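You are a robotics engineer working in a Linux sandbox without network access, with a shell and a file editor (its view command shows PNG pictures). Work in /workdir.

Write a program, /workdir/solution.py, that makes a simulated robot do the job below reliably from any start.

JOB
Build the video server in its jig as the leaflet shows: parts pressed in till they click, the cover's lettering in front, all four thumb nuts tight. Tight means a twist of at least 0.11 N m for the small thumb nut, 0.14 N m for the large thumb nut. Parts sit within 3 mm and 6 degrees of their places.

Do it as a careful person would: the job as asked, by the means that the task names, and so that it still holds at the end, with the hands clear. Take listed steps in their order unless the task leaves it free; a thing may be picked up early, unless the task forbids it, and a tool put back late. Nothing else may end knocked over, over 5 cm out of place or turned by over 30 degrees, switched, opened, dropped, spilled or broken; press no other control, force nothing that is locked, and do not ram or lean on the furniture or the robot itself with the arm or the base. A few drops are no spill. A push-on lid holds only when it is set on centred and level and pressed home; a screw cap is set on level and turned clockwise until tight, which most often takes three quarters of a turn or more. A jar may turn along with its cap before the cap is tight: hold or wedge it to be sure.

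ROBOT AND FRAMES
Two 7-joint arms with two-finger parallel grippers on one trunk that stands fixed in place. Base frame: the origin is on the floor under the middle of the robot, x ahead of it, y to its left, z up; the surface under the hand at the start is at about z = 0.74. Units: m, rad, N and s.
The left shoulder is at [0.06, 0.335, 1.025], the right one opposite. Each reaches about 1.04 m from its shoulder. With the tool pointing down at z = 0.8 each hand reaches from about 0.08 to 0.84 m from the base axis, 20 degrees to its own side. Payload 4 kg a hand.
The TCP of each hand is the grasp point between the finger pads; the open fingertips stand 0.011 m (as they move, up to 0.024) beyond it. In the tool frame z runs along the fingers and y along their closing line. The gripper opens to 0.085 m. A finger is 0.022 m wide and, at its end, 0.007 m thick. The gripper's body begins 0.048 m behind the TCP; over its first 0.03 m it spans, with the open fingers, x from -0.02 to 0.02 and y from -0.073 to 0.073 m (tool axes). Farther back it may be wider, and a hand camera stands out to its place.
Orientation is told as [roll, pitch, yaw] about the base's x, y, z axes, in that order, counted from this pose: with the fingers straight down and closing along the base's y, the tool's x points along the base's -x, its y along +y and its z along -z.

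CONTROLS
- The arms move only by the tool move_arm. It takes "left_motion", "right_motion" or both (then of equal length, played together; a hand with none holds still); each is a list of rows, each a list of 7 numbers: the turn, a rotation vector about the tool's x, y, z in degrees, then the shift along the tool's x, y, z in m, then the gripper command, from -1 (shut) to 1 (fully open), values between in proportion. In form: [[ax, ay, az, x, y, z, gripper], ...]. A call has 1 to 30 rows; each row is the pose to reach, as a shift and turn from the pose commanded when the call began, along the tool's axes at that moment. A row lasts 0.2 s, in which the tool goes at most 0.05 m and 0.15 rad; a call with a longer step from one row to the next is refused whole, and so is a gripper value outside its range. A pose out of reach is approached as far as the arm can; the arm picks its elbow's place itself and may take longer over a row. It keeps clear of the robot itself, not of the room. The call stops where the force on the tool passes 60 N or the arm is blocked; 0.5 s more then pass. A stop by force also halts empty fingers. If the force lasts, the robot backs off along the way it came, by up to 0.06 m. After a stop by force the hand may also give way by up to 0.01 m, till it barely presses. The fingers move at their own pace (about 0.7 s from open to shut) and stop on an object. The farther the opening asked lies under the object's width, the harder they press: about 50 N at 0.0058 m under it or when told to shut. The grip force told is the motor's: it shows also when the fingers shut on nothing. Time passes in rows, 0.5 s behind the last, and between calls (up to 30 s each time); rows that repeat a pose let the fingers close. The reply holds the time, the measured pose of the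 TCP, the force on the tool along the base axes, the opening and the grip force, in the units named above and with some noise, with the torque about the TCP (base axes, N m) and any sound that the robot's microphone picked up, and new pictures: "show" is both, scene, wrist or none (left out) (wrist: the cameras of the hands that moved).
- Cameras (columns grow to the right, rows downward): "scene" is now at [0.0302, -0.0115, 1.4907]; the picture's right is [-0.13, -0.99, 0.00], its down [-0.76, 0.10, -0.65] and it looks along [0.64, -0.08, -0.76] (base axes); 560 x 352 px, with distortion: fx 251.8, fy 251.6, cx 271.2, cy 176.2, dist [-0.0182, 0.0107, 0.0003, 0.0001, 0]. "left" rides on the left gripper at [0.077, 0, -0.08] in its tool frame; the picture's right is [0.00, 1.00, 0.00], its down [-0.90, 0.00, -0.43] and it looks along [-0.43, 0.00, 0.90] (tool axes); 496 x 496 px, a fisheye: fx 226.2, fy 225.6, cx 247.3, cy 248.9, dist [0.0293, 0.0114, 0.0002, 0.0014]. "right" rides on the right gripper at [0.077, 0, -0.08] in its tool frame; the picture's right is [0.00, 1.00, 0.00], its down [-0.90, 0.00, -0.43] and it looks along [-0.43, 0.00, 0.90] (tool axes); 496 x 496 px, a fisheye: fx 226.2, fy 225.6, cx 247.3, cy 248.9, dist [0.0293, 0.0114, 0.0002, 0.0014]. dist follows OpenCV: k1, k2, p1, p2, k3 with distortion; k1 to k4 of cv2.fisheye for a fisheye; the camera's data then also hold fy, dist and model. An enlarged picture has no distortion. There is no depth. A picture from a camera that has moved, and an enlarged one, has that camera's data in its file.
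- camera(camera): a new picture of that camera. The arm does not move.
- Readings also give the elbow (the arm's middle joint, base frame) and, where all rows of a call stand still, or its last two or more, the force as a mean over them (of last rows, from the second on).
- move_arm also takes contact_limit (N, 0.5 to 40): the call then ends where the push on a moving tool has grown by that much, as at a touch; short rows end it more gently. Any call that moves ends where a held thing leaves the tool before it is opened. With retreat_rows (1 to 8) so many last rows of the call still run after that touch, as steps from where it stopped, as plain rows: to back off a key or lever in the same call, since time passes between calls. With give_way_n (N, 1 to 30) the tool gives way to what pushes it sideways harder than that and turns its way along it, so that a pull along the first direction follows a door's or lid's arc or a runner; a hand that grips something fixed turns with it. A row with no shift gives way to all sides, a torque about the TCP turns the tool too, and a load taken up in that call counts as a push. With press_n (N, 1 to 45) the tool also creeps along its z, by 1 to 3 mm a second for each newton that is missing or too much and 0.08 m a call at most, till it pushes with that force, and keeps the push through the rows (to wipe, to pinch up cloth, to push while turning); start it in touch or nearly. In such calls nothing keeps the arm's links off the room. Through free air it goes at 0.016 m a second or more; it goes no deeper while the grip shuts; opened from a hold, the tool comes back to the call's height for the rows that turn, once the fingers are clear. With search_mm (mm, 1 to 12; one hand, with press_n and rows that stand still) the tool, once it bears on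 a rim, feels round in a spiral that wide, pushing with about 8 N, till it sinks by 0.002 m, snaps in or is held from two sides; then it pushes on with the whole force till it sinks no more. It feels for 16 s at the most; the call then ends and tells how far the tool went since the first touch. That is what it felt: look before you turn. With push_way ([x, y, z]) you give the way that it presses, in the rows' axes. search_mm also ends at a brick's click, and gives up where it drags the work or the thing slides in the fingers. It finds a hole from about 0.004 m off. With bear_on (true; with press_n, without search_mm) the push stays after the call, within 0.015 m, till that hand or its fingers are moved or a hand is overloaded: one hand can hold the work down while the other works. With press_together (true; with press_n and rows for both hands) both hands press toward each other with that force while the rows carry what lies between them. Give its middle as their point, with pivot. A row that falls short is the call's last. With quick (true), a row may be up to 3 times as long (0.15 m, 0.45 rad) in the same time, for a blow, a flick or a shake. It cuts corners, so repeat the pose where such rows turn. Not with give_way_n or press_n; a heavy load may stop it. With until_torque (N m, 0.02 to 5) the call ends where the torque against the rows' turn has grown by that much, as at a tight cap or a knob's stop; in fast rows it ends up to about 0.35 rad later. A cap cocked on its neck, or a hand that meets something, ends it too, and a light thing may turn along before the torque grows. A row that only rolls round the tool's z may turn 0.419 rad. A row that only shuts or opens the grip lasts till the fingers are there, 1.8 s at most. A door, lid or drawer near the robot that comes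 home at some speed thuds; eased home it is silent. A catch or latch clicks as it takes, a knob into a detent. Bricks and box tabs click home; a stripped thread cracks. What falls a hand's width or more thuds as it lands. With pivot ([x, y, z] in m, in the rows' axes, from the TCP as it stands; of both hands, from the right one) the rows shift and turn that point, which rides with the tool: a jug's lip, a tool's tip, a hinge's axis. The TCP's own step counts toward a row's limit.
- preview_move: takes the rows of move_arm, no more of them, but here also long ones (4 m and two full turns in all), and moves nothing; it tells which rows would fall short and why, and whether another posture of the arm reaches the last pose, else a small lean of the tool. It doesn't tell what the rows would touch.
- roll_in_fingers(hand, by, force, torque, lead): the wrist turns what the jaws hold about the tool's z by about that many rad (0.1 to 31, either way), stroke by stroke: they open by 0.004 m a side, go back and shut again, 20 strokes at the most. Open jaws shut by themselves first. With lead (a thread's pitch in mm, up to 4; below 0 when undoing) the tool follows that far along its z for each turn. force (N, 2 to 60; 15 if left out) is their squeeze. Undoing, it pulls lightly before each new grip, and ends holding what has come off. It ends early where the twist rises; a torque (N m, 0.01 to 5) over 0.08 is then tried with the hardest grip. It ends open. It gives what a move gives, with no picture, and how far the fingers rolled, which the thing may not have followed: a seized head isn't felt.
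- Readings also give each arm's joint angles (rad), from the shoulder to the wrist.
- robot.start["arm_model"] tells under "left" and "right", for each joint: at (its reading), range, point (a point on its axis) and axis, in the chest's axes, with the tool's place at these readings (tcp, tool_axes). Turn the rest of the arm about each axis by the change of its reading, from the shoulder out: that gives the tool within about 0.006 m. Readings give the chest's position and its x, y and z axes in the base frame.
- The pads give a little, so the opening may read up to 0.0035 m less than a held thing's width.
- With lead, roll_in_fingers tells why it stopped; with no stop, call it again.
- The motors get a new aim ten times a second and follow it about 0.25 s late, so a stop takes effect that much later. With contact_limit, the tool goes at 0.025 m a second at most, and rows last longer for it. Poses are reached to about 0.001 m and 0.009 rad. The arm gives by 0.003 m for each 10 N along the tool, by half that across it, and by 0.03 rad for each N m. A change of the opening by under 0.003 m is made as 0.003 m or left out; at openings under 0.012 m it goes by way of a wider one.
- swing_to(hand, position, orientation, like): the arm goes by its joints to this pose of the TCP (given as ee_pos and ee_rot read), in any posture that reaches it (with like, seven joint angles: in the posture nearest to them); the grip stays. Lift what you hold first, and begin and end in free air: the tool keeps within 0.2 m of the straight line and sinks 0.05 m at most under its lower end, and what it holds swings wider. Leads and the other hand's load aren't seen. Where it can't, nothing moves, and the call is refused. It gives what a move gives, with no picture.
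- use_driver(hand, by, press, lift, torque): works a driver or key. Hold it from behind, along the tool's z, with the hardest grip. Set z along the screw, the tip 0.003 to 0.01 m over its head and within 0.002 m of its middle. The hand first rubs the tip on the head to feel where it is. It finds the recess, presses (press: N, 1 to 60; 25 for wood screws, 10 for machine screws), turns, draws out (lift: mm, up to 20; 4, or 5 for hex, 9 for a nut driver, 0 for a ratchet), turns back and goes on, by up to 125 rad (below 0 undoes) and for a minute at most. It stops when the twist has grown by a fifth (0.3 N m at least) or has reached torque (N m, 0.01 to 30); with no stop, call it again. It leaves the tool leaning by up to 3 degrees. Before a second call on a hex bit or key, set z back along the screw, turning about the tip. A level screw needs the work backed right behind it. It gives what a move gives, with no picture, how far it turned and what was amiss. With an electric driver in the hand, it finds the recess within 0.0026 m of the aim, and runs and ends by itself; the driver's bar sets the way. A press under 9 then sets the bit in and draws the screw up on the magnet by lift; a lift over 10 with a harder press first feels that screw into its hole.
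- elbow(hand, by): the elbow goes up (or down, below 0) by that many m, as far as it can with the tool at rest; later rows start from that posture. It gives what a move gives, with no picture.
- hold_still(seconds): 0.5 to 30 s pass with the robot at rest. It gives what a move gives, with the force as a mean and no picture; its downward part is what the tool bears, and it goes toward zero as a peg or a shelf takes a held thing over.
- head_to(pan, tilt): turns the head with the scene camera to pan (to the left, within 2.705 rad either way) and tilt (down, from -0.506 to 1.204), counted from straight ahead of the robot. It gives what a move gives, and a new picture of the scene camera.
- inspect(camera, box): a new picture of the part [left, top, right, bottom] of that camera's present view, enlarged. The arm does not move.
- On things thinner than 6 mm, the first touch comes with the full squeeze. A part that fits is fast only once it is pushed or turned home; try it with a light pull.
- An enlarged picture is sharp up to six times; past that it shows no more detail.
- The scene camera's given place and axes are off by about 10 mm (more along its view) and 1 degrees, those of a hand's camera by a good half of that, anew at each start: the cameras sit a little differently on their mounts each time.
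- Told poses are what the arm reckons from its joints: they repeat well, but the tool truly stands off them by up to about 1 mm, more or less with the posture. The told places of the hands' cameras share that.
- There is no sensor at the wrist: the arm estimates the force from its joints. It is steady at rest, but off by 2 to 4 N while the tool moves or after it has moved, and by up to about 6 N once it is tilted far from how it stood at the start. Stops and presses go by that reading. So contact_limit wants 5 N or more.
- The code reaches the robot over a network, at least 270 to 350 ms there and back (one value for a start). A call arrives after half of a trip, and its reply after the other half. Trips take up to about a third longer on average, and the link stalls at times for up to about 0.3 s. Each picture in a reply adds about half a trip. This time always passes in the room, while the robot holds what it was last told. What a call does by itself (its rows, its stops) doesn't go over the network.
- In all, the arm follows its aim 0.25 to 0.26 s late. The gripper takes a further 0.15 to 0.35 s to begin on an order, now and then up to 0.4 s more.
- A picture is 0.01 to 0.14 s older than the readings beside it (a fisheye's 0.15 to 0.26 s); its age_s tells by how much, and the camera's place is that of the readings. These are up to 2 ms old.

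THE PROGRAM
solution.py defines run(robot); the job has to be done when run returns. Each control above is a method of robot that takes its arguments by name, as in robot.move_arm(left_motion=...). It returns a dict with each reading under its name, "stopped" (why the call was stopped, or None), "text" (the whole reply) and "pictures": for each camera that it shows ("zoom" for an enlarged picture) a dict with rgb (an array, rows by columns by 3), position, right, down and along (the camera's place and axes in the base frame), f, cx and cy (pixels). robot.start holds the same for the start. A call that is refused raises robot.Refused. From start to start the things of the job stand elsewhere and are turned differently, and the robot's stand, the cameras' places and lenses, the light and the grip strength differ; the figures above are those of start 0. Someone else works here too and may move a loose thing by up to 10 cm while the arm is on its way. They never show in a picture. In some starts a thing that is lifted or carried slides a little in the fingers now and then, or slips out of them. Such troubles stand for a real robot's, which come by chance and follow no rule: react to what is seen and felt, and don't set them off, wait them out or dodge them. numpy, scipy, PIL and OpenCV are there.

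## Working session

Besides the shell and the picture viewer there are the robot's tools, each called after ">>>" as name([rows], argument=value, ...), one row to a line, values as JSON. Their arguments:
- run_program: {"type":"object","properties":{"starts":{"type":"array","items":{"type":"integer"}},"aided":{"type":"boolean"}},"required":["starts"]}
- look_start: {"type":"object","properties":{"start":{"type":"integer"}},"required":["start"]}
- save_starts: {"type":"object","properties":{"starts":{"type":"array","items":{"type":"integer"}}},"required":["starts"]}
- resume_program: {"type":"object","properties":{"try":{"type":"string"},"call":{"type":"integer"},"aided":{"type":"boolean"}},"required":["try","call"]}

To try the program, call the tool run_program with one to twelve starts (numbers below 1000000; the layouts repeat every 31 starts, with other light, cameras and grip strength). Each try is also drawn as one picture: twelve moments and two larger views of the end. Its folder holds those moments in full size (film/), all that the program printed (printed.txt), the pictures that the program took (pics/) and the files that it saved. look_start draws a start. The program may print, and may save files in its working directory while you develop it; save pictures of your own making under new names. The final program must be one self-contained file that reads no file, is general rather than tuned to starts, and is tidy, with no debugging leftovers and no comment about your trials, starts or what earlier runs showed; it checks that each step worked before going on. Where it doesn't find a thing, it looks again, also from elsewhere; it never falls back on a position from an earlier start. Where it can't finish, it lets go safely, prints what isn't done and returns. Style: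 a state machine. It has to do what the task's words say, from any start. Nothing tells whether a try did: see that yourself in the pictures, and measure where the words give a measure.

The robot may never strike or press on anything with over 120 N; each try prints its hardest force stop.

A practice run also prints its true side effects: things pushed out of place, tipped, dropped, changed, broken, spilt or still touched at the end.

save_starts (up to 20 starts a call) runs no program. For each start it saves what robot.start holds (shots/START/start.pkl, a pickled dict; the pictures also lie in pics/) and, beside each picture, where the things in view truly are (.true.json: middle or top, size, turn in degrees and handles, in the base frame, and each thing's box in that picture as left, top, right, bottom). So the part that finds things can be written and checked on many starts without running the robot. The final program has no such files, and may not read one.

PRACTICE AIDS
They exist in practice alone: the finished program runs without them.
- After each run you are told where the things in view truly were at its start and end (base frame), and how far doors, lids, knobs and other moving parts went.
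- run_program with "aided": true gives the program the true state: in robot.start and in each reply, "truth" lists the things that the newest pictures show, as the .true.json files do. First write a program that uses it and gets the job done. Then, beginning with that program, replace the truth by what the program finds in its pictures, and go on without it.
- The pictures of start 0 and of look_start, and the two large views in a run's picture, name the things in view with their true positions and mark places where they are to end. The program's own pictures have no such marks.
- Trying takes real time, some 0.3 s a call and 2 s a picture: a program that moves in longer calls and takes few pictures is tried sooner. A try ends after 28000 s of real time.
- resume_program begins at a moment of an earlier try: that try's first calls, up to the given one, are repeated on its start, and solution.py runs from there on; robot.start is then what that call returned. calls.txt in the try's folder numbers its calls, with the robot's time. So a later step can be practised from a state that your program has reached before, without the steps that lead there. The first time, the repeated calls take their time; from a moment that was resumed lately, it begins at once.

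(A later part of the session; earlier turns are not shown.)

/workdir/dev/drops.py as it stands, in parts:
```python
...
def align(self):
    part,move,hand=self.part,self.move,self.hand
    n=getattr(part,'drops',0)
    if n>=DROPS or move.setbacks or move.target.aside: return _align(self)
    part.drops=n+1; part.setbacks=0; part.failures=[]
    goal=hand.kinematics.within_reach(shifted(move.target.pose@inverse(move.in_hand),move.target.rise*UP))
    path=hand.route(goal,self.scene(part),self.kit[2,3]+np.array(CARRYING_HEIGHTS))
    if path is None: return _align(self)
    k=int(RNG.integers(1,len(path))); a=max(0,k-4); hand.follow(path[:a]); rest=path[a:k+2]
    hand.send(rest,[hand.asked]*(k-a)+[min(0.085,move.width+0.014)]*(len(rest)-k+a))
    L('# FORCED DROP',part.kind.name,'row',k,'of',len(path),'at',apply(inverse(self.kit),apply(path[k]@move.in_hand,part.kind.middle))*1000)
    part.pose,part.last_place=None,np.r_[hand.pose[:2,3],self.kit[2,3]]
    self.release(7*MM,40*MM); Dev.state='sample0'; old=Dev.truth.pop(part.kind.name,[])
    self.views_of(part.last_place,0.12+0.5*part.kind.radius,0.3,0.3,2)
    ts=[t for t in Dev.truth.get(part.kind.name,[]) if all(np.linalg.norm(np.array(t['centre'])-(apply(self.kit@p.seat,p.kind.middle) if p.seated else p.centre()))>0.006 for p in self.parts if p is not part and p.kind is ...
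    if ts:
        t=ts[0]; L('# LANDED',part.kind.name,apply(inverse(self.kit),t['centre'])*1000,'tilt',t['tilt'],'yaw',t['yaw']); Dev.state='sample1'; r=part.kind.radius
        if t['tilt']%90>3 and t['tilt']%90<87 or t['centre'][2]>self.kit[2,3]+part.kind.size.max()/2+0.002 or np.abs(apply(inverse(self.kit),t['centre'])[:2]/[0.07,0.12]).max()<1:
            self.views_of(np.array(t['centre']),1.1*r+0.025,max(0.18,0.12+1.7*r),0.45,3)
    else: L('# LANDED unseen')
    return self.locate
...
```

```bash
cd /workdir && sed -i 's/    if path is None: return _align(self)/    if path is None or len(path)<2: return _align(self)/' dev/drops.py && python dev/build.py --limit 5200 --resume 029_start2 692 plan --extra dev/drops.py && cat src/a_geom.py src/b_solid.py src/c_cam.py src/d_parts.py
```

```text
"""Builds the video server in its jig, in the order of the leaflet.

Every part is a small solid model. The hand cameras find a part by its colours and
measure it by fitting the model's edges to enlarged pictures. Grasps are chosen from
a few per part by reach and clearance. A state machine takes each part through
find, grip, carry, seat and check, and goes back a state wherever a check fails.
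"""
import functools
import math

import cv2
import numpy as np
from scipy.optimize import least_squares
from scipy.spatial.transform import Rotation

MM = 0.001
UP = np.array([0.0, 0.0, 1.0])
TOOL_DOWN = np.diag([-1.0, 1.0, -1.0])


# ---------------------------------------------------------------- poses

def unit(v):
    v = np.asarray(v, float)
    return v / (np.linalg.norm(v, axis=-1, keepdims=True) + 1e-20)


def turn(vector):
    return Rotation.from_rotvec(vector).as_matrix()


def turn_of(matrix):
    return Rotation.from_matrix(matrix[:3, :3]).as_rotvec()


def pose(position=(0, 0, 0), rotation=None):
    T = np.eye(4)
    T[:3, 3] = position
    if rotation is not None:
        T[:3, :3] = rotation
    return T


def spin(angle, axis=UP):
    return pose(rotation=turn(np.asarray(axis, float) * angle))


def inverse(T):
    return pose(-T[:3, :3].T @ T[:3, 3], T[:3, :3].T)


def apply(T, points):
    return np.asarray(points, float) @ T[:3, :3].T + T[:3, 3]


def shifted(T, shift):
    """The pose moved along the base's axes."""
    return pose(T[:3, 3] + shift, T[:3, :3])


def nudged(T, step):
    """The pose shifted by step[:3] and turned about its own origin by step[3:], in base axes."""
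    return pose(T[:3, 3] + step[:3], turn(step[3:]) @ T[:3, :3])


def offset(T, reference):
    """The step that nudged() needs to bring reference to T."""
    return np.r_[T[:3, 3] - reference[:3, 3], turn_of(T[:3, :3] @ reference[:3, :3].T)]


def gap(A, B):
    """Distance and angle between two poses."""
    step = offset(A, B)
    return np.linalg.norm(step[:3]), np.linalg.norm(step[3:])


def wrap(angle):
    return (angle + math.pi) % (2 * math.pi) - math.pi


def swing_between(a, b):
    """Rotation vector of the shortest turn from direction a to direction b."""
    axis = np.cross(a, b)
    return unit(axis + [1e-9, 0, 0]) * math.atan2(np.linalg.norm(axis), np.dot(a, b))


def tool_rotation(yaw, lean=(0, 0, 0)):
    return turn(lean) @ turn(UP * yaw) @ TOOL_DOWN


def yaw_and_lean(T):
    lean = swing_between(-UP, T[:3, 2])
    flat = turn(-lean) @ T[:3, :3] @ TOOL_DOWN
    return math.atan2(flat[1, 0], flat[0, 0]), lean


# ---------------------------------------------------------------- solids

class Solid:
    """Boxes and upright cylinders, each with its own axes and a paint."""

    FIELDS = ('centre', 'half', 'axes', 'round', 'paint')

    def __init__(self, centre, half, axes, round, paint):
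        self.centre, self.half, self.axes, self.round, self.paint = centre, half, axes, round, paint

    def __add__(self, other):
        return join([self, other])

    def __getitem__(self, chosen):
        return Solid(*(getattr(self, field)[chosen] for field in self.FIELDS))

    def __len__(self):
        return len(self.centre)

    def at(self, T):
        return Solid(apply(T, self.centre), self.half, T[:3, :3] @ self.axes, self.round, self.paint)

    def corners(self):
        signs = np.array([[x, y, z] for x in (-1, 1) for y in (-1, 1) for z in (-1, 1)])
        return (self.centre[:, None] + (signs * self.half[:, None]) @ self.axes.transpose(0, 2, 1)).reshape(-1, 3)

    def extent(self, normals):
        """How far each piece reaches from its centre along each of its own row of normals."""
        reach = np.abs(normals @ self.axes) * self.half[:, None]
        flat = np.where(self.round[:, None], np.hypot(reach[..., 0], reach[..., 1]), reach[..., 0] + reach[..., 1])
        return flat + reach[..., 2]

    def clearance(self, other, enough=0.03):
        """The least distance to the other solid, by separating axes; below 0 where they overlap."""
        mine, theirs = (np.einsum('mij,mj->mi', np.abs(s.axes), s.half) for s in (self, other))
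        close = np.abs(self.centre[:, None] - other.centre) < mine[:, None] + theirs + enough
        first, second = np.nonzero(close.all(2))
        if not len(first):
            return enough
        a, b = self[first], other[second]
        apart = (b.centre - a.centre)[:, None]
        axes_a, axes_b = a.axes.transpose(0, 2, 1), b.axes.transpose(0, 2, 1)
        crossed = np.cross(axes_a[:, :, None], axes_b[:, None]).reshape(-1, 9, 3)
        normals = unit(np.concatenate([axes_a, axes_b, crossed, apart, apart * [1, 1, 0]], 1) + 1e-7)
        spaces = np.abs((normals * apart).sum(2)) - a.extent(normals) - b.extent(normals)
        return min(enough, spaces.max(1).min())

    def cast(self, origin, rays):
        """For each ray the distance to the first piece, that piece (-1 for none) and its normal."""
        depth, piece, normal = np.full(len(rays), np.inf), np.full(len(rays), -1), np.zeros((len(rays), 3))
        toward = self.centre - origin
        miss = np.square(toward).sum(1) - np.square(rays @ toward.T)
        ray, hit = np.nonzero(miss < np.square(self.half).sum(1))
        start = np.einsum('mi,mij->mj', -toward, self.axes)[hit]
        way = np.einsum('ni,nij->nj', rays[ray], self.axes[hit]) + 1e-12
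        half, is_round = self.half[hit], self.round[hit]
        enter, leave = (-np.sign(way) * half - start) / way, (np.sign(way) * half - start) / way
        a, b = np.square(way[:, :2]).sum(1), (way[:, :2] * start[:, :2]).sum(1)
        room = b ** 2 - a * (np.square(start[:, :2]).sum(1) - half[:, 0] ** 2)
        root = np.sqrt(np.maximum(room, 0))
        enter[is_round, :2] = ((-b - root) / a)[is_round, None]
        leave[is_round, :2] = ((-b + root) / a)[is_round, None]
        first = enter.max(1)
        met = np.nonzero((first < leave.min(1)) & (first > 0))[0]
        met = met[np.argsort(-first[met])]
        face = enter[met].argmax(1)
        local = -np.sign(way[met]) * np.eye(3)[face]
        curved = is_round[met] & (face < 2)
        local[curved] = unit((start[met] + first[met, None] * way[met]) * [1, 1, 0])[curved]
        depth[ray[met]], piece[ray[met]] = first[met], hit[met]
        normal[ray[met]] = np.einsum('nij,nj->ni', self.axes[hit[met]], local)
        return depth, piece, normal

    def edges(self, eye, spacing):
        """Points along the edges and outlines, with their directions and their pieces."""
        points, ways, owners = [], [], []
        for index, (centre, half, axes) in enumerate(zip(self.centre, self.half, self.axes)):
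            local, lines = (eye - centre) @ axes, []
            facing = np.abs(local) > half
            if self.round[index]:
                angles = np.linspace(0, 2 * math.pi, max(12, int(6.3 * half[0] / spacing)), endpoint=False)
                ring = np.stack([np.cos(angles), np.sin(angles), 0 * angles], 1)
                for end in (1, -1) if half[2] > 0.2 * MM else (np.sign(local[2]),):
                    lines.append((ring * half + end * half * UP, np.cross(UP, ring)))
                away = max(math.hypot(local[0], local[1]), half[0])
                for angle in math.atan2(local[1], local[0]) + np.array([-1, 1]) * math.acos(half[0] / away):
                    lines.append(_line(half * [math.cos(angle), math.sin(angle), 0], 2, half[2], spacing))
            else:
                for along, (a, b) in enumerate(((1, 2), (0, 2), (0, 1))):
                    for side_a, side_b in ((1, 1), (1, -1), (-1, 1), (-1, -1)):
                        faces = [k for k, side in ((a, side_a), (b, side_b)) if facing[k] and local[k] * side > 0]
                        if any(half[a + b - k] > 0.2 * MM for k in faces):
                            middle = np.zeros(3)
                            middle[[a, b]] = side_a * half[a], side_b * half[b]
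                            lines.append(_line(middle, along, half[along], spacing))
            for where, way in lines:
                points.append(centre + where @ axes.T)
                ways.append(way @ axes.T)
                owners.append(np.full(len(where), index))
        return np.concatenate(points), np.concatenate(ways), np.concatenate(owners)


def _line(middle, along, half, spacing):
    count = int(2 * half / spacing + 0.4)
    way = np.tile(np.eye(3)[along], (count, 1))
    return middle + way * ((np.arange(count) + 0.5) / max(count, 1) * 2 - 1)[:, None] * half, way


def join(solids):
    solids = list(solids)
    return Solid(*(np.concatenate([getattr(s, field) for s in solids]) for field in Solid.FIELDS))


def box(paint, x, y, size_x, size_y, bottom, top, is_round=False):
    """All measures of the models are in mm."""
    return Solid(np.array([[x, y, (bottom + top) / 2]]) * MM, np.array([[size_x, size_y, top - bottom]]) * MM / 2,
                 np.eye(3)[None], np.array([is_round]), np.array([paint], dtype='U8'))


def rod(paint, x, y, diameter, bottom, top):
    return box(paint, x, y, diameter, diameter, bottom, top, True)


def frame(paint, x, y, size_x, size_y, wall, bottom, top):
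    """Four walls round an opening of this size."""
    return join([box(paint, x + s * (size_x + wall) / 2, y, wall, size_y + 2 * wall, bottom, top) for s in (-1, 1)]
                + [box(paint, x, y + s * (size_y + wall) / 2, size_x, wall, bottom, top) for s in (-1, 1)])


# ---------------------------------------------------------------- pictures

def camera_pose(data):
    axes = np.array([data['right'], data['down'], data['along']], float).T
    return pose(data['position'], Rotation.from_matrix(axes).as_matrix())


class View:
    """An enlarged picture, which is a pinhole view, with the hand as it stood."""

    def __init__(self, data, told, tool=None, hand=None, cast=1.0):
        self.rgb = np.asarray(data['rgb'])
        self.f, self.centre = data['f'], np.array([data['cx'], data['cy']], float)
        self.pose, self.told, self.tool, self.hand, self.cast = told, told, tool, hand, cast
        self.size = np.array(self.rgb.shape[1::-1])
        self._smoothed = {}

    def smooth(self, width):
        width = round(width * 2 + 0.4) / 2
        if width not in self._smoothed:
            self._smoothed[width] = cv2.GaussianBlur(self.rgb.astype(np.float32), (0, 0), width)
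        return self._smoothed[width]

    def project(self, points):
        local = (np.asarray(points) - self.pose[:3, 3]) @ self.pose[:3, :3]
        return self.centre + self.f * local[..., :2] / np.maximum(local[..., 2:], 1e-3)

    def rays(self, pixels):
        flat = (np.asarray(pixels, float) - self.centre) / self.f
        return unit(np.concatenate([flat, np.ones_like(flat[..., :1])], -1) @ self.pose[:3, :3].T)

    def on_level(self, pixels, z):
        rays = self.rays(pixels)
        return self.pose[:3, 3] + rays * (z - self.pose[2, 3]) / np.minimum(rays[..., 2:], -0.02)

    def holds(self, pixels, border=2):
        return np.all((pixels >= border) & (pixels <= self.size - 1 - border), axis=-1)



# ---------------------------------------------------------------- the kit and the gripper

def spot(x, y, z):
    return pose(np.array([x, y, z]) * MM)


def both(make):
    return make(1) + make(-1)


class Kind:
    """A kind of part, modelled as it stands in the server, with the origin under its middle.

    turns: in how many ways round it fits. grips: boxes with the axis along which the jaws may close on them.
    rests: the part's own directions that may point up when it lies loose.
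    """

    def __init__(self, name, solid, turns=1, grips=(), rests=((0, 0, 1),)):
        self.name, self.solid, self.turns, self.grips = name, solid, turns, grips
        self.rests = np.array(rests, float)
        corners = solid.corners()
        self.middle = (corners.min(0) + corners.max(0)) / 2
        self.size = np.ptp(corners, axis=0)
        self.radius = np.linalg.norm(self.size) / 2

    def alike(self, T):
        """The poses that count the same as T."""
        return [T @ spin(2 * math.pi * k / self.turns) for k in range(self.turns)]

    def habit(self, T):
        """How much likelier than others this way to lie is: the first of the rests is the usual one."""
        return 0.12 * (abs(T[2, :3] @ self.rests[0]) if self.rests[0, 2] == 0 else max(T[2, 2], 0)) ** 4

    def apart(self, A, B):
        """Distance and angle between two poses of the part."""
        return min((gap(T @ pose(self.middle), B @ pose(self.middle)) for T in self.alike(A)), key=lambda g: g[1])


def grip(axis, *measures):
    return axis, box('plain', *measures)


ON_X, ON_Y, UPRIGHT, UPSIDE_DOWN = (1, 0, 0), (0, 1, 0), (0, 0, 1), (0, 0, -1)
STUDS = ((-32, 70), (32, -6))
POSTS = ((0, 100), (0, -100))
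STANDOFFS = ((-42, 25), (-38, -10), (-8, -8), (-4, 35), (8, 76), (38, 80)) + STUDS
CHIPS = ((-44, 48, 6, 8), (-18, 48, 6, 6), (-32, 0, 4, 14), (-8, -31, 14, 6), (26, -24, 8, 8), (26, -6, 6, 10),
         (26, 12, 6, 12), (44, -52, 6, 6))
CORNERS = ((16, 16), (16, -16), (-16, 16), (-16, -16))

CHASSIS = Kind('chassis', join(
    [box('plain', 0, 0, 120, 220, 0, 3.3), frame('steel', 0, 0, 108.6, 208.4, 2.4, 3, 9),
     frame('cream', 0, 0, 123, 223, 4.35, 0, 2.8), box('plain', 0, -35, 60, 2, 3, 9), box('plain', 0, -91, 60, 2, 3, 9)]
    + [rod('brass', x, y, 9.5, 3, 10) for x, y in STANDOFFS] + [rod('steel', x, y, 5, 10, 21) for x, y in STUDS]
    + [rod('steel', x, y, 7.25, 3, 86.2) + rod('steel', x, y, 5, 86.2, 96.6) for x, y in POSTS]))

BOARD = Kind('main board', join(
    [box('green', 0, 0, 100, 114, 0, 1.6), frame('black', -42, -14, 3.4, 68.7, 2.5, 1.6, 8.1),
     frame('cream', -8, -43, 36.7, 6.6, 2.5, 1.6, 8.2), frame('white', 8, 41, 29, 17, 2.5, 1.6, 6.5),
     frame('black', -4, 0, 41, 41, 2.5, 1.6, 8), box('steel', -4, 0, 27.7, 27.7, 1.6, 3.5),
     box('steel', 42, 18, 15.6, 63.7, 1.6, 15.7)]
    + [rod('brass', x, y - 35, 10, 1.6, 1.65) + rod('hole', x, y - 35, 5.5, 1.6, 1.7) for x, y in STUDS]
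    + [box('black', *chip, 1.6, 2.4) for chip in CHIPS]),
    grips=[grip(axis, 42, 18, 16, 64, 1.6, 15.6) for axis in (0, 1)]
    + [grip(axis, -4, 0, 46, 46, 1.6, 8) for axis in (0, 1)])


def thumb_nut(name, paint, width, height):
    solid = join([rod(paint, 0, 0, width + 0.85, 2.5, height - 0.6), rod(paint, 0, 0, width - 0.55, height - 0.6, height),
                  rod(paint, 0, 0, 10, 0, 2.5), rod('hole', 0, 0, 5, -0.05, height + 0.05)])
    return Kind(name, solid, turns=12, grips=[grip(1, 0, 0, 6, width, 2.5, height), grip(2, 0, 0, 8, 8, 0, height)],
                rests=[UPRIGHT, UPSIDE_DOWN, ON_X])


SMALL_NUT, LARGE_NUT = thumb_nut('small thumb nut', 'brass', 15, 11), thumb_nut('large thumb nut', 'steel', 18.6, 12)

POWER = Kind('power block', join([box('yellow', 0, 0, 32, 20, 6, 26), box('black', 0, 0, 28, 16, 0, 6),
                                  both(lambda s: box('black', 9 * s, 0, 1.2, 20.1, 6, 26.05))]),
             turns=2, grips=[grip(axis, 0, 0, 32, 20, 6, 26) for axis in (0, 1)],
             rests=[ON_Y, UPRIGHT, ON_X, UPSIDE_DOWN])

CARD = Kind('network card', join([box('blue', 0, 0, 44, 1.7, 8, 40), box('black', 0, 0, 36, 5.8, 0, 8),
                                  box('black', 0, 0, 33.8, 10, 20.1, 36.9)]
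                                 + [box('black', x, 0, 6, 3.8, 11, 16) for x in (-12, 0, 12)]),
            turns=2, grips=[grip(1, 0, 0, 34, 10, 20, 37), grip(0, 0, 0, 44, 1.7, 8, 40)], rests=[ON_Y, UPRIGHT])

MEMORY = Kind('memory module', join([box('green', 0, 0, 1.2, 68, 0, 30)]
                                    + [box('black', 0, y, 3.1, 12, 9, 26.5) for y in (-24, -8, 8, 24)]),
              turns=2, grips=[grip(0, 0, 0, 3, 60, 9, 27), grip(1, 0, 0, 1.2, 68, 0, 30)], rests=[UPRIGHT, ON_X])

SINK = Kind('heat sink', join([box('steel', 0, 0, 40, 40, 0, 20)]
                              + [box('hole', 0, y, 40.1, 1.6, 3.4, 20.05) for y in np.linspace(-17.6, 17.6, 12)]
                              + [rod('steel', x, y, 3.4, 20, 25) for x, y in CORNERS]),
            turns=2, grips=[grip(axis, 0, 0, 40, 40, 0, 20) for axis in (0, 1)], rests=[UPRIGHT, ON_X, ON_Y, UPSIDE_DOWN])

FAN = Kind('cooling fan', join([box('black', 0, 0, 40, 40, 0, 10), rod('hole', 0, 0, 35, 10, 10.05),
                                rod('cream', 0, 0, 12, 10, 10.1)]
                               + [rod('hole', x, y, 4.5, -0.05, 10.05) for x, y in CORNERS]),
           turns=4, grips=[grip(1, 0, 0, 40, 40, 0, 10)], rests=[UPRIGHT, UPSIDE_DOWN, ON_X])

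CAGE = Kind('disk cage', join([box('teal', 0, 0, 107, 51.7, 0, 4), box('teal', 0, 0, 107, 14.2, 4, 30),
                               both(lambda s: box('teal', 0, 24.35 * s, 107, 3, 4, 30)),
                               both(lambda s: box('teal', 51.9 * s, 0, 3.2, 51.7, 4, 30))]),
            turns=2, grips=[grip(axis, 0, 0, 107, 52, 0, 30) for axis in (1, 2)],
            rests=[UPRIGHT, ON_Y, ON_X, UPSIDE_DOWN])

DISK = Kind('small disk', box('steel', 0, 0, 100, 15, 0, 70) + box('black', 0, 0, 60, 15, 70, 70.1),
            turns=2, grips=[grip(1, 0, 0, 100, 15, 0, 70), grip(2, 0, 0, 100, 15, 0, 70)],
            rests=[UPRIGHT, ON_Y, ON_X])

COVER = Kind('server cover', join(
    [box('black', 0, 0, 120, 220, 0, 86), box('black', 0, 0, 14.5, 82, 103, 112.5),
     both(lambda s: box('black', 0, 33 * s, 10, 8, 86, 103) + rod('hole', 0, 100 * s, 6.6, 86, 86.05))]
    + [box('hole', x, y, 26, 2.2, 86, 86.05) for x in (-31, 31) for y in range(11, 66, 6)]),
    grips=[grip(0, 0, 0, 14, 80, 103, 113)])

MAT = box('mat', 75, 0, 310, 740, -8, 0)
TABLE = box('table', 75, 0, 1200, 2000, -50, -8)
LEAFLET = box('print', 0, 0, 10, 520, 0, 335).at(spot(245, 0, -10) @ spin(0.62, ON_Y))
HOLDERS = join([frame('cream', 55, 180, 5, 71, 2.4, 0, 9), frame('cream', 43.5, 260, 37.3, 6.6, 3, 0, 7)]
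               + [frame('cream', 155, y, 103.4, 18.6, 2.4, 0, 7) for y in (-260, -320)]
               + [box('cream', 150, y, 80, 6, 0, 10) for y in (5, 55)])
FIXTURES = join([TABLE, MAT, LEAFLET, HOLDERS])


def link(start, end, thickness, width):
    """A bar of the gripper's linkage, between two points (y, z) of the tool's frame."""
    (y0, z0), (y1, z1) = start, end
    length = math.hypot(y1 - y0, z1 - z0)
    bar = box('hand', 0, 0, width, thickness, -0.4 * thickness, length + 0.4 * thickness)
    return bar.at(spot(0, y0, z0) @ spin(math.atan2(y0 - y1, z1 - z0), ON_X))


def tip_depth(opening):
    """How far the fingertips stand beyond the TCP."""
    return 11 * MM + 0.93 * (math.sqrt(57.15 ** 2 - (opening / MM / 2 - 4.7) ** 2) - 42.86) * MM


GRIPPER_BODY = join([box('hand', 0, 0, 40, 50, -62, -48), box('hand', 0, 0, 42, 84, -90, -62),
                     rod('hand', 0, 0, 78, -125, -88), box('hand', -43, 0, 26, 40, -125, -78),
                     box('hand', 85, 0, 40, 44, -125, -88), box('hand', 62, 0, 50, 92, -180, -122),
                     rod('hand', 0, 0, 96, -340, -125)])


@functools.lru_cache(maxsize=256)
def gripper(opening):
    """The hand in the tool's frame."""
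    side, tip = opening / MM / 2, tip_depth(opening) / MM
    pivot, joint = (side + 8.5, tip - 43), (side + 25.5, tip - 49.5)
    crank = np.interp(side, [0, 22, 42.5], [57, 63, 63.5]), np.interp(side, [0, 22, 42.5], [-63, -74, -86])
    finger = join([box('hand', 0, side + 3.5, 22, 7, tip - 37.5, tip),
                   box('hand', 0, side + 10, 14, 7, tip - 45, tip - 6.5), link(pivot, joint, 13, 27),
                   link((13.2, -77), pivot, 12.5, 37), link(joint, crank, 13, 27), link((31, -83), crank, 14, 12)])
    return join([finger, finger.at(spin(math.pi)), GRIPPER_BODY])
```

```bash
cd /workdir && cat src/e_fit.py src/f_find.py
```

```text
# ---------------------------------------------------------------- fitting models to pictures

COLOURS = dict(mat=(124, 142, 155), table=(185, 173, 149), green=(55, 120, 70), black=(50, 48, 48), hole=(12, 12, 12),
               cream=(190, 180, 160), white=(215, 210, 205), brass=(200, 160, 60), yellow=(225, 175, 50),
               blue=(55, 80, 150), teal=(45, 105, 105), steel=(150, 147, 140))
TINT_FIRST = np.eye(3) - 0.75 / 3


def expected_step(a, b):
    """Which way the colour changes from paint a to paint b; zero where gloss leaves that open."""
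    if a == b or a not in COLOURS or b not in COLOURS:
        return np.zeros(3)
    if 'steel' in (a, b) and not {a, b} & {'hole', 'brass', 'green', 'teal'}:
        return np.zeros(3)
    return unit(np.subtract(COLOURS[b], COLOURS[a]) @ TINT_FIRST)


def sample(image, pixels):
    flat = pixels.reshape(len(pixels), -1, 2).astype(np.float32)
    values = cv2.remap(image, flat[..., 0], flat[..., 1], cv2.INTER_LINEAR, borderMode=cv2.BORDER_REPLICATE)
    return values.reshape(pixels.shape[:-1] + image.shape[2:])


class Outline:
    """The edges of a model that a view shows, and the steps of colour found across them."""

    def __init__(self, view, solid, T, others=None, spacing=6.0):
        self.view, eye = view, view.pose[:3, 3]
        placed = solid.at(T)
        pixel = np.linalg.norm(placed.centre.mean(0) - eye) / view.f
        points, ways, owners = placed.edges(eye, spacing * pixel)
        pixels = view.project(points)
        along = view.project(points + ways * MM) - pixels
        keep = view.holds(pixels, 4) & (np.linalg.norm(along, axis=1) > 0.25 * MM / pixel)
        points, ways, owners, pixels = points[keep], ways[keep], owners[keep], pixels[keep]
        across = unit(along[keep])[:, ::-1] * [1, -1]
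        scene = placed if others is None else placed + others
        rays = view.rays(np.concatenate([pixels - 0.5 * across, pixels + 0.5 * across]))
        depth, piece, normal = (a.reshape(2, len(points), *a.shape[1:]) for a in scene.cast(eye, rays))
        paint = np.where(piece < 0, 'none', scene.paint[piece])
        ahead = np.linalg.norm(points - eye, axis=1) - depth
        own = ((piece == owners) & (np.abs(ahead) < 6 * pixel)).any(0) & (ahead < 6 * pixel).all(0)
        differs = (paint[0] != paint[1]) | ((normal[0] * normal[1]).sum(1) < 0.8) | (ahead.min(0) < -3 * MM)
        keep = own & differs & (paint != 'hand').all(0) & (placed.paint[owners] != 'plain')
        home = inverse(T)
        self.points, self.ways = apply(home, points[keep]), ways[keep] @ home[:3, :3].T
        self.paints, self.owners = paint[:, keep].T, owners[keep]
        self.pixels, self.across = pixels[keep], across[keep]
        pairs, which = np.unique(self.paints, axis=0, return_inverse=True)
        self.expected = np.array([expected_step(a, b) for a, b in pairs]).reshape(-1, 3)[which.ravel()]

    def __len__(self):
        return len(self.points)

    def search(self, seen, reach):
        """Looks for steps of colour up to reach pixels to each side, the model standing at seen before the camera."""
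        self.pixels = self.locate(seen)
        along = unit(self.locate(seen, self.ways * MM) - self.pixels)
        self.across = along[:, ::-1] * [1, -1]
        stride = max(1.0, reach / 12)
        steps = np.arange(-math.ceil(reach / stride) - 2, math.ceil(reach / stride) + 3) * stride
        grid = (self.pixels[:, None, None] + steps[:, None, None] * self.across[:, None, None]
                + np.array([-2, 0, 2])[:, None] * along[:, None, None])
        colours = sample(self.view.smooth(0.8 * stride), grid).mean(2)
        change = colours[:, 2:] - colours[:, :-2]
        slope = np.linalg.norm(change, axis=2)
        before, middle, after = slope[:, :-2], slope[:, 1:-1], slope[:, 2:]
        contrast = middle / (colours[:, 2:-2].mean(2) + 25)
        weight = np.where((middle >= before) & (middle > after), contrast ** 2 / (contrast ** 2 + 0.1 ** 2), 0)
        weight *= np.clip(1 + 2.5 * (unit(change[:, 1:-1] @ TINT_FIRST) * self.expected[:, None]).sum(2), 0.05, 1)
        place = steps[2:-2] + 0.5 * stride * (before - after) / np.minimum(before - 2 * middle + after, -1e-6)
        best = np.argsort(-weight, axis=1)[:, :5]
        self.found = np.clip(np.take_along_axis(place, best, 1), -2 * reach, 2 * reach)
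        self.weight = np.take_along_axis(weight, best, 1) * self.view.holds(self.pixels)[:, None]

    def locate(self, seen, shift=0.0):
        local = apply(seen, self.points + shift)
        return self.view.centre + self.view.f * local[:, :2] / np.maximum(local[:, 2:], 1e-3)

    def misfit(self, seen, spread):
        """For each point: how far the picture's edge lies off, and how much that counts."""
        apart = self.found - ((self.locate(seen) - self.pixels) * self.across).sum(1)[:, None]
        share = self.weight * np.exp(-0.5 * (apart / spread) ** 2)
        total = share.sum(1) + 1e-9
        return (share * apart).sum(1) / total, total / (total + 0.25), share.max(1)

    def slopes(self, seen):
        """How the points move across their edges as the model is nudged in the camera's axes."""
        local = apply(seen, self.points)
        depth = np.maximum(local[:, 2:], 1e-3)
        push = self.view.f / depth * np.c_[self.across, -(self.across * local[:, :2] / depth).sum(1)]
        return np.c_[push, np.cross(local - seen[:3, 3], push)]


def adjust(terms, spreads, reach):
    """Least squares on edges. A term is (view, solid, others, place): place(x) gives the poses of camera and
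    model for the unknowns x, which start at 0 and have these spreads. Returns x and the share of edges met."""
    spreads = np.asarray(spreads, float)
    x = np.zeros(len(spreads))

    def seen(place, x):
        camera, T = place(x)
        return inverse(camera) @ T

    widths = [reach / 2.2 ** k for k in range(6) if reach / 2.2 ** k > 0.7 * MM] + [0.5 * MM]
    for width in widths:
        outlines = []
        for view, solid, others, place in terms:
            view.pose, T = place(x)
            scale = view.f / np.linalg.norm(T[:3, 3] - view.pose[:3, 3])
            outline = Outline(view, solid, T, others, 6.0 if width < MM else 10.0)
            if len(outline) >= 8:
                outline.search(seen(place, x), max(4.0, 1.3 * width * scale))
                outlines.append((outline, place, max(1.0, 0.5 * width * scale)))
        if not outlines:
            return x, 0.0
        for shrink in (1.0, 1.0, 0.8, 0.8, 0.6, 0.6):
            matrix, vector = np.diag(1 / spreads ** 2), -x / spreads ** 2
            for outline, place, spread in outlines:
                now = seen(place, x)
                apart, trust, _ = outline.misfit(now, max(0.9, spread * shrink))
                chain = np.stack([offset(seen(place, x + step), now) for step in np.eye(len(x)) * 1e-6], 1) / 1e-6
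                slopes = outline.slopes(now) @ chain
                trust = trust * min(1.0, 100 / len(outline)) / spread ** 2
                matrix += slopes.T @ (slopes * trust[:, None])
                vector += slopes.T @ (trust * apart)
            x = x + np.linalg.solve(matrix, vector)
    for view, _, _, place in terms:
        view.pose = place(x)[0]
    met = [outline.misfit(seen(place, x), 1.3 * spread)[2] for outline, place, spread in outlines]
    return x, float(np.concatenate(met).mean())



# ---------------------------------------------------------------- finding models by their colours

# For each paint, ranges of tone: mean and spread of log brightness, of red against blue, and of green.
TONES = dict(
    mat=[(5.02, -0.21, 0.02, 0.21, 0.05, 0.02), (4.6, -0.15, 0.02, 0.3, 0.07, 0.025)],
    table=[(5.19, 0.19, 0.03, 0.21, 0.05, 0.02), (4.8, 0.24, 0.04, 0.3, 0.07, 0.025)],
    green=[(4.72, -0.06, 0.30, 0.30, 0.07, 0.11), (4.43, -0.17, 0.56, 0.25, 0.08, 0.09),
           (4.1, -0.18, 0.36, 0.25, 0.08, 0.09)],
    black=[(3.7, -0.02, 0.01, 0.45, 0.12, 0.04), (4.45, 0.03, 0.0, 0.3, 0.06, 0.025)],
    hole=[(4.2, 0.01, 0.0, 0.8, 0.10, 0.03)],
    cream=[(5.09, 0.10, 0.02, 0.35, 0.06, 0.02)],
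    white=[(5.2, 0.05, 0.03, 0.5, 0.07, 0.04)],
    brass=[(5.63, 0.03, 0.03, 0.2, 0.11, 0.04), (5.46, 0.55, 0.19, 0.19, 0.22, 0.05),
           (4.7, 0.85, 0.17, 0.48, 0.18, 0.04)],
    yellow=[(4.68, 1.0, 0.23, 0.37, 0.17, 0.06), (5.14, 0.79, 0.18, 0.2, 0.14, 0.04)],
    blue=[(4.65, -0.52, -0.09, 0.3, 0.14, 0.025), (5.06, -0.27, -0.05, 0.16, 0.06, 0.02)],
    teal=[(4.4, -0.3, 0.11, 0.4, 0.11, 0.04), (4.06, -0.49, 0.19, 0.38, 0.08, 0.05)],
    steel=[(4.62, 0.0, 0.02, 0.35, 0.13, 0.025), (5.42, 0.01, 0.0, 0.31, 0.06, 0.02)])
PAINTS = list(TONES)


def tone(rgb):
    red, green, blue = np.moveaxis(rgb, -1, 0)
    light = (red + green + blue) / 3 + 15
    return np.stack([np.log(light), (red - blue) / light, (green - (red + blue) / 2) / light], -1)


def likelihood(tones, paint):
    """Log likelihood of these tones for a paint, against tones of any sort."""
    ranges = [-0.5 * np.square((tones - t[:3]) / t[3:]).sum(-1) - np.log(np.prod(t[3:]) / 0.03)
              for t in np.float32(TONES[paint])]
    return np.max(ranges, 0)


def pixel_grid(low, high, count):
    us, vs = (np.linspace(a, b, 2 * count + 1)[1::2] for a, b in zip(low, high))
    return np.stack(np.meshgrid(us, vs), -1).reshape(-1, 2)


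def paints_seen(view, solid, count=62):
    """The paint that the solid shows at each cell of a coarse grid over the view."""
    piece = solid.cast(view.pose[:3, 3], view.rays(pixel_grid((0, 0), view.size, count)))[1]
    return np.where(piece < 0, 'none', solid.paint[piece]).reshape(count, count)


def colour_cast(view, seen, ground):
    """The factors that give the mat or the table its usual colour, in a view that shows mostly it there."""
    coarse = cv2.resize(view.rgb, seen.shape, interpolation=cv2.INTER_AREA)
    return np.array(COLOURS[ground]) / (np.median(coarse[seen == ground], 0) + 1)


def balanced(view, seen):
    """The picture at half size, without its camera's cast, as bright as mat and table usually are."""
    image = np.float32(cv2.resize(view.rgb, None, fx=0.5, fy=0.5, interpolation=cv2.INTER_AREA) * view.cast)
    tones = tone(cv2.resize(image, seen.shape, interpolation=cv2.INTER_AREA))
    excess = []
    for ground in ('mat', 'table'):
        usual = tone(np.array(COLOURS[ground], float))
        excess += list(tones[(seen == ground) & (np.abs(tones[..., 1] - usual[1]) < 0.08), 0] - usual[0])
    return image * np.float32(math.exp(-np.median(excess))) if len(excess) > 60 else image


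class Evidence:
    """For each paint, how much better it explains each pixel of a view than the known things do."""

    def __init__(self, view, known):
        self.view, self.known, self._edges = view, known, {}
        seen = paints_seen(view, known)
        tones = tone(balanced(view, seen))
        maps = np.stack([likelihood(tones, paint) for paint in PAINTS])

        def region(paint):
            wide = cv2.dilate(np.uint8(seen == paint), np.ones((3, 3), np.uint8))
            return cv2.resize(wide, tones.shape[1::-1], interpolation=cv2.INTER_NEAREST) > 0

        explained = np.maximum(np.max([maps[PAINTS.index(paint)] for paint in ('mat', 'table')], 0) - 3, -1.0)
        for paint in set(seen.ravel()):
            shown = {'plain': 'steel'}.get(paint, paint)
            if shown in PAINTS:
                explained = np.where(region(paint), np.maximum(explained, maps[PAINTS.index(shown)]), explained)
        self.maps = np.tanh((maps - explained) / 3) * ~(region('hand') | region('print'))

    def edges(self, slack):
        if slack not in self._edges:
            self._edges[slack] = edge_maps(self.view, slack)
        return self._edges[slack]

    def of(self, solid):
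        return self.maps[[PAINTS.index(paint) for paint in set(solid.paint) & set(PAINTS)]].max(0)

    def score(self, solid, shifts, rim):
        """Summed evidence for the solid at each of these shifts, and the area that it rests on."""
        view, eye = self.view, self.view.pose[:3, 3]
        outline = view.project(solid.corners())
        border = 0.12 * np.ptp(outline, axis=0).mean()
        low, high = outline.min(0) - border, outline.max(0) + border
        rays = view.rays(pixel_grid(low, high, 20))
        depth, piece, _ = solid.cast(eye, rays)
        inside = piece >= 0
        if not inside.any():
            return np.zeros(len(shifts)), 0.0
        around = (cv2.dilate(np.uint8(inside).reshape(20, 20), np.ones((5, 5), np.uint8)).ravel() > 0) & ~inside
        depth[around] = depth[inside].mean()
        used = inside | around
        paints = np.array([PAINTS.index({'plain': 'steel'}.get(paint, paint)) for paint in solid.paint])
        pixels = view.project(eye + rays[used] * depth[used, None] + shifts[:, None])
        u, v = np.moveaxis(np.clip(pixels, 0, view.size - 1).astype(int) // 2, -1, 0)
        values = np.where(inside[used], self.maps[paints[piece[used]], v, u], rim[v, u]) * view.holds(pixels)
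        area = np.prod(high - low) / 400 * (depth[inside].mean() / view.f) ** 2
        return values.sum(1) * area, inside.sum() * area


def scan(evidences, solid, guesses, span, step):
    """Slides each guess over its level. Returns (summed evidence, mean evidence, pose), the best first."""
    steps = np.arange(-round(span / step), round(span / step) + 1) * step
    shifts = np.stack(np.meshgrid(steps, steps, [0.0]), -1).reshape(-1, 3)
    rims = [-0.5 * np.maximum(evidence.of(solid), 0) for evidence in evidences]
    results = []
    for T in guesses:
        totals, areas = zip(*(evidence.score(solid.at(T), shifts, rim) for evidence, rim in zip(evidences, rims)))
        total = np.sum(totals, 0)
        results.append((total.max(), total.max() / (sum(areas) + 1e-9), shifted(T, shifts[total.argmax()])))
    return sorted(results, key=lambda result: -result[0])


def edge_maps(view, slack):
    """For eight directions, how plain an edge of that direction is within slack pixels of each pixel."""
    image = view.smooth(1.0)
    across, down = (cv2.Sobel(image, cv2.CV_32F, *order, scale=0.25) for order in ((1, 0), (0, 1)))
    xx, xy, yy = (across * across).sum(2), (across * down).sum(2), (down * down).sum(2)
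    power = (xx + yy) / (image.mean(2) + 25) ** 2
    strength, angle = power / (power + 0.12 ** 2), np.arctan2(2 * xy, xx - yy)
    kernel = np.ones((2 * slack + 1,) * 2, np.uint8)
    return np.stack([cv2.dilate(strength * np.maximum(np.cos(angle - k * math.pi / 4), 0) ** 2, kernel)
                     for k in range(8)])


def snap(evidences, solid, T, span, swing, step=2 * MM):
    """Slides and turns the solid a little over its level till its edges meet the most edges of the pictures.

    Returns the share that they meet there, and that pose."""
    steps = np.arange(-round(span / step), round(span / step) + 1) * step
    shifts = np.stack(np.meshgrid(steps, steps, [0.0]), -1).reshape(-1, 1, 3)
    middle = solid.at(T).corners().mean(0)
    turning = math.ceil(swing * np.linalg.norm((solid.at(T).corners() - middle)[:, :2], axis=1).max() / step)
    turns = [pose(middle) @ spin(a) @ pose(-middle) @ T for a in np.linspace(-swing, swing, 2 * turning + 1)]
    totals, count = np.zeros((len(turns), len(shifts))), 1
    for evidence in evidences:
        view = evidence.view
        outline = Outline(view, solid, T, evidence.known, 8.0)
        if len(outline):
            maps = evidence.edges(round(0.5 * step * view.f / np.linalg.norm(middle - view.pose[:3, 3])))
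            bins = np.round(np.arctan2(*outline.across.T[::-1]) * 8 / math.pi).astype(int) % 8
            count += len(outline)
            every = slice(None, None, 1 + len(outline) // 250)
            for total, turned in zip(totals, turns):
                pixels = view.project(apply(turned, outline.points[every]) + shifts)
                u, v = np.moveaxis(np.clip(pixels + 0.5, 0, view.size - 1).astype(int), -1, 0)
                total += (maps[bins[every], v, u] * view.holds(pixels)).sum(1) * every.step
    best_turn, best_shift = np.unravel_index(totals.argmax(), totals.shape)
    return totals.max() / count, shifted(turns[best_turn], shifts[best_shift, 0])


# How far a thing may be from where it is expected: spreads of its shifts and of its turns.
LEVEL = (0.005, 0.005, 0.001, 0.005, 0.005, 0.1)
LOOSE = (0.005, 0.005, 0.005, 0.2, 0.2, 0.1)
LYING = (0.002, 0.002, 0.0004, 0.005, 0.005, 0.03)
HELD = (0.001, 0.0004, 0.0005, 0.004, 0.01, 0.004)
SLID = (0.003, 0.0004, 0.003, 0.004, 0.1, 0.004)
GUIDED = (0.001, 0.001, 0.003, 0.02, 0.02, 0.02)
IN_JIG = (0.001, 0.001, 1e-5, 1e-4, 1e-4, 0.005)


def fit(views, solid, T, others, reach, spreads, pivot=None):
    """How large a share of the solid's edges the views show, and its pose near T at which they do.

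    The spreads tell how far it may shift along and turn about the pivot's axes. Each camera has play along its
    line of sight, so that a thing which looks a little too large is not taken to be nearer."""
    corners = solid.at(T).corners()
    if pivot is None:
        pivot = pose(corners.mean(0))

    def placed(x):
        return pivot @ nudged(np.eye(4), x[:6]) @ inverse(pivot) @ T

    def term(index, view):
        sight = pivot[:3, 3] - view.told[:3, 3]
        axes = turn(swing_between(UP, unit(sight)))
        across = 0.3 * MM if len(views) > 1 else 0.01 * MM
        along = np.linalg.norm(sight) * 0.5 * MM / min(0.1, np.ptp(corners, axis=0).max())
        play = axes * [across, across, along]
        return (view, solid, others + view.hand,
                lambda x: (shifted(view.told, play @ x[6 + 3 * index:9 + 3 * index]), placed(x)))

    x, share = adjust([term(*pair) for pair in enumerate(views)], [*spreads] + [1.0] * 3 * len(views), reach)
    for view in views:
        view.pose = view.told
    return share, placed(x)


def ground_under(known, place, radius):
    """Points of the highest known surfaces round this place."""
    eye = np.array([place[0], place[1], 5.0])
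    rays = unit(np.c_[pixel_grid(eye[:2] - radius, eye[:2] + radius, 15), np.full(225, place[2])] - eye)
    return eye + rays * np.minimum(known.cast(eye, rays)[0], 5.0)[:, None]


def supports(known, kind, place):
    """Frames on which a part may lie at this place: level ones, and a sloping one where the ground has a step."""
    level = np.r_[place[:2], ground_under(known, place, 0.3 * kind.size[:2].min())[:, 2].max()]
    ground = ground_under(known, place, 0.7 * kind.radius) - level
    ground = ground[np.abs(ground[:, 2]) < 15 * MM]
    if len(ground) < 20 or np.ptp(ground[:, 2]) < 2 * MM:
        return [pose(level)]
    *slope, height = np.linalg.lstsq(np.c_[ground[:, :2], np.ones(len(ground))], ground[:, 2], rcond=None)[0]
    normal = unit(np.r_[np.negative(slope), 1.0])
    usual = np.median(ground[:, 2])
    return ([pose(level)] + [pose(level + UP * usual)] * int(abs(usual) > 3 * MM)
            + [pose(level + UP * (height + 2 * MM), turn(swing_between(UP, normal)))])


def laid(kind, up, yaw):
    """The pose of a part that lies on the origin with one of its own directions up."""
    rotation = turn(UP * yaw) @ turn(swing_between(up, UP))
    middle, lowest = rotation @ kind.middle, (kind.solid.corners() @ rotation[2]).min()
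    return pose(-np.array([middle[0], middle[1], lowest]), rotation)


def seeds(evidences, kind, count):
    """Places where the pictures show the most of the part's colours that nothing known explains."""
    peaks = []
    for evidence in evidences:
        view, eye = evidence.view, evidence.view.pose[:3, 3]
        reach = evidence.known.cast(eye, view.pose[None, :3, 2])[0][0]
        width = max(1.5, 0.2 * kind.radius * view.f / reach)
        shown = np.maximum(evidence.of(kind.solid[:1]), 0) + 0.3 * np.maximum(evidence.of(kind.solid), 0)
        blurred = cv2.GaussianBlur(shown, (0, 0), width)
        tops = (blurred == cv2.dilate(blurred, np.ones((int(3 * width) | 1,) * 2, np.uint8))) & (blurred > 0.04)
        for v, u in zip(*np.nonzero(tops)):
            ray = view.rays([[2 * u + 0.5, 2 * v + 0.5]])
            depth = evidence.known.cast(eye, ray)[0][0]
            if depth < 1:
                peaks.append((blurred[v, u], eye + ray[0] * (depth + 0.5 * kind.size[2] / ray[0, 2])))
    places = []
    for _, place in sorted(peaks, key=lambda peak: -peak[0]):
        if all(np.linalg.norm((place - other)[:2]) > 0.7 * kind.radius for other in places):
            places.append(place)
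    return places[:count]


def guesses_at(evidences, kind, known, place):
    """For each way in which the part may lie at this place, the poses that its colours suit best."""
    step = np.clip(8 * MM / kind.radius, 0.1, 0.35)
    grounds = supports(known, kind, place)
    for ground in grounds:
        for up in kind.rests:
            lies = [ground @ laid(kind, up, yaw)
                    for yaw in np.arange(0, 2 * math.pi / (kind.turns if up[2] else 1), step)]
            chosen = []
            for total, _, T in scan(evidences, kind.solid, lies, 0.6 * kind.radius, 0.1 * kind.radius):
                if len(chosen) < (4 if kind.turns == 1 else 2) and all(kind.apart(T, U)[1] > 0.6 for U in chosen):
                    chosen.append(T)
                    yield total / len(evidences), T, len(grounds) > 1, ground[2, 2] == 1


def detect(evidences, kind, known, expected=None):
    """Fits of the part, where it is expected and where its colours show: (merit, share of edges met, pose),
    the best first."""
    def facing(place):
        near = [e for e in evidences if e.view.holds(e.view.project(place), -kind.radius * e.view.f)]
        return sorted(near, key=lambda e: np.linalg.norm(e.view.project(place) - e.view.size / 2))[:3]

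    def merit(near, share, T, level):
        return share + 0.5 * scan(near, kind.solid, [T], 0, MM)[0][1] + kind.habit(T) - 0.05 * (not level)

    guesses = []
    for place in seeds(evidences, kind, 6):
        near = facing(place)
        if near:
            guesses += [(near, *guess) for guess in guesses_at(near, kind, known, place)]
    rough = []
    for near, _, T, uneven, level in sorted(guesses, key=lambda guess: -guess[1] * (1 + 5 * kind.habit(guess[2])))[:14]:
        share, T = snap(near, kind.solid, T, max(4 * MM, 0.12 * kind.radius), 0.15, np.clip(kind.radius / 25, MM, 2 * MM))
        rough.append((merit(near, share, T, level), near, T, uneven, level))
    starts = [entry[1:] for entry in sorted(rough, key=lambda entry: -entry[0])[:4]]
    if expected is not None and facing(apply(expected, kind.middle)):
        starts.append((facing(apply(expected, kind.middle)), expected, True, True))
    results = []
    for near, T, uneven, level in starts:
        views = [e.view for e in near]
        share, T = fit(views, kind.solid, T, known, 2.5 * MM, LEVEL) if level else (0.0, T)
        if uneven:
            loose = fit(views, kind.solid, T, known, 5 * MM, LOOSE)
            if loose[0] > share + 0.08:
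                share, T = loose
        results.append((merit(near, share, T, level), share, T))
    if results and UPSIDE_DOWN in map(tuple, kind.rests):
        T = max(results, key=lambda result: result[0])[2] @ pose(kind.middle) @ spin(math.pi, ON_X) @ pose(-kind.middle)
        near = facing(apply(T, kind.middle))
        if near and abs(T[2, 2]) < 0.99:
            share, T = fit([e.view for e in near], kind.solid, T, known, 4 * MM, LOOSE)
            results.append((merit(near, share, T, False), share, T))
    return sorted(results, key=lambda result: -result[0])
```

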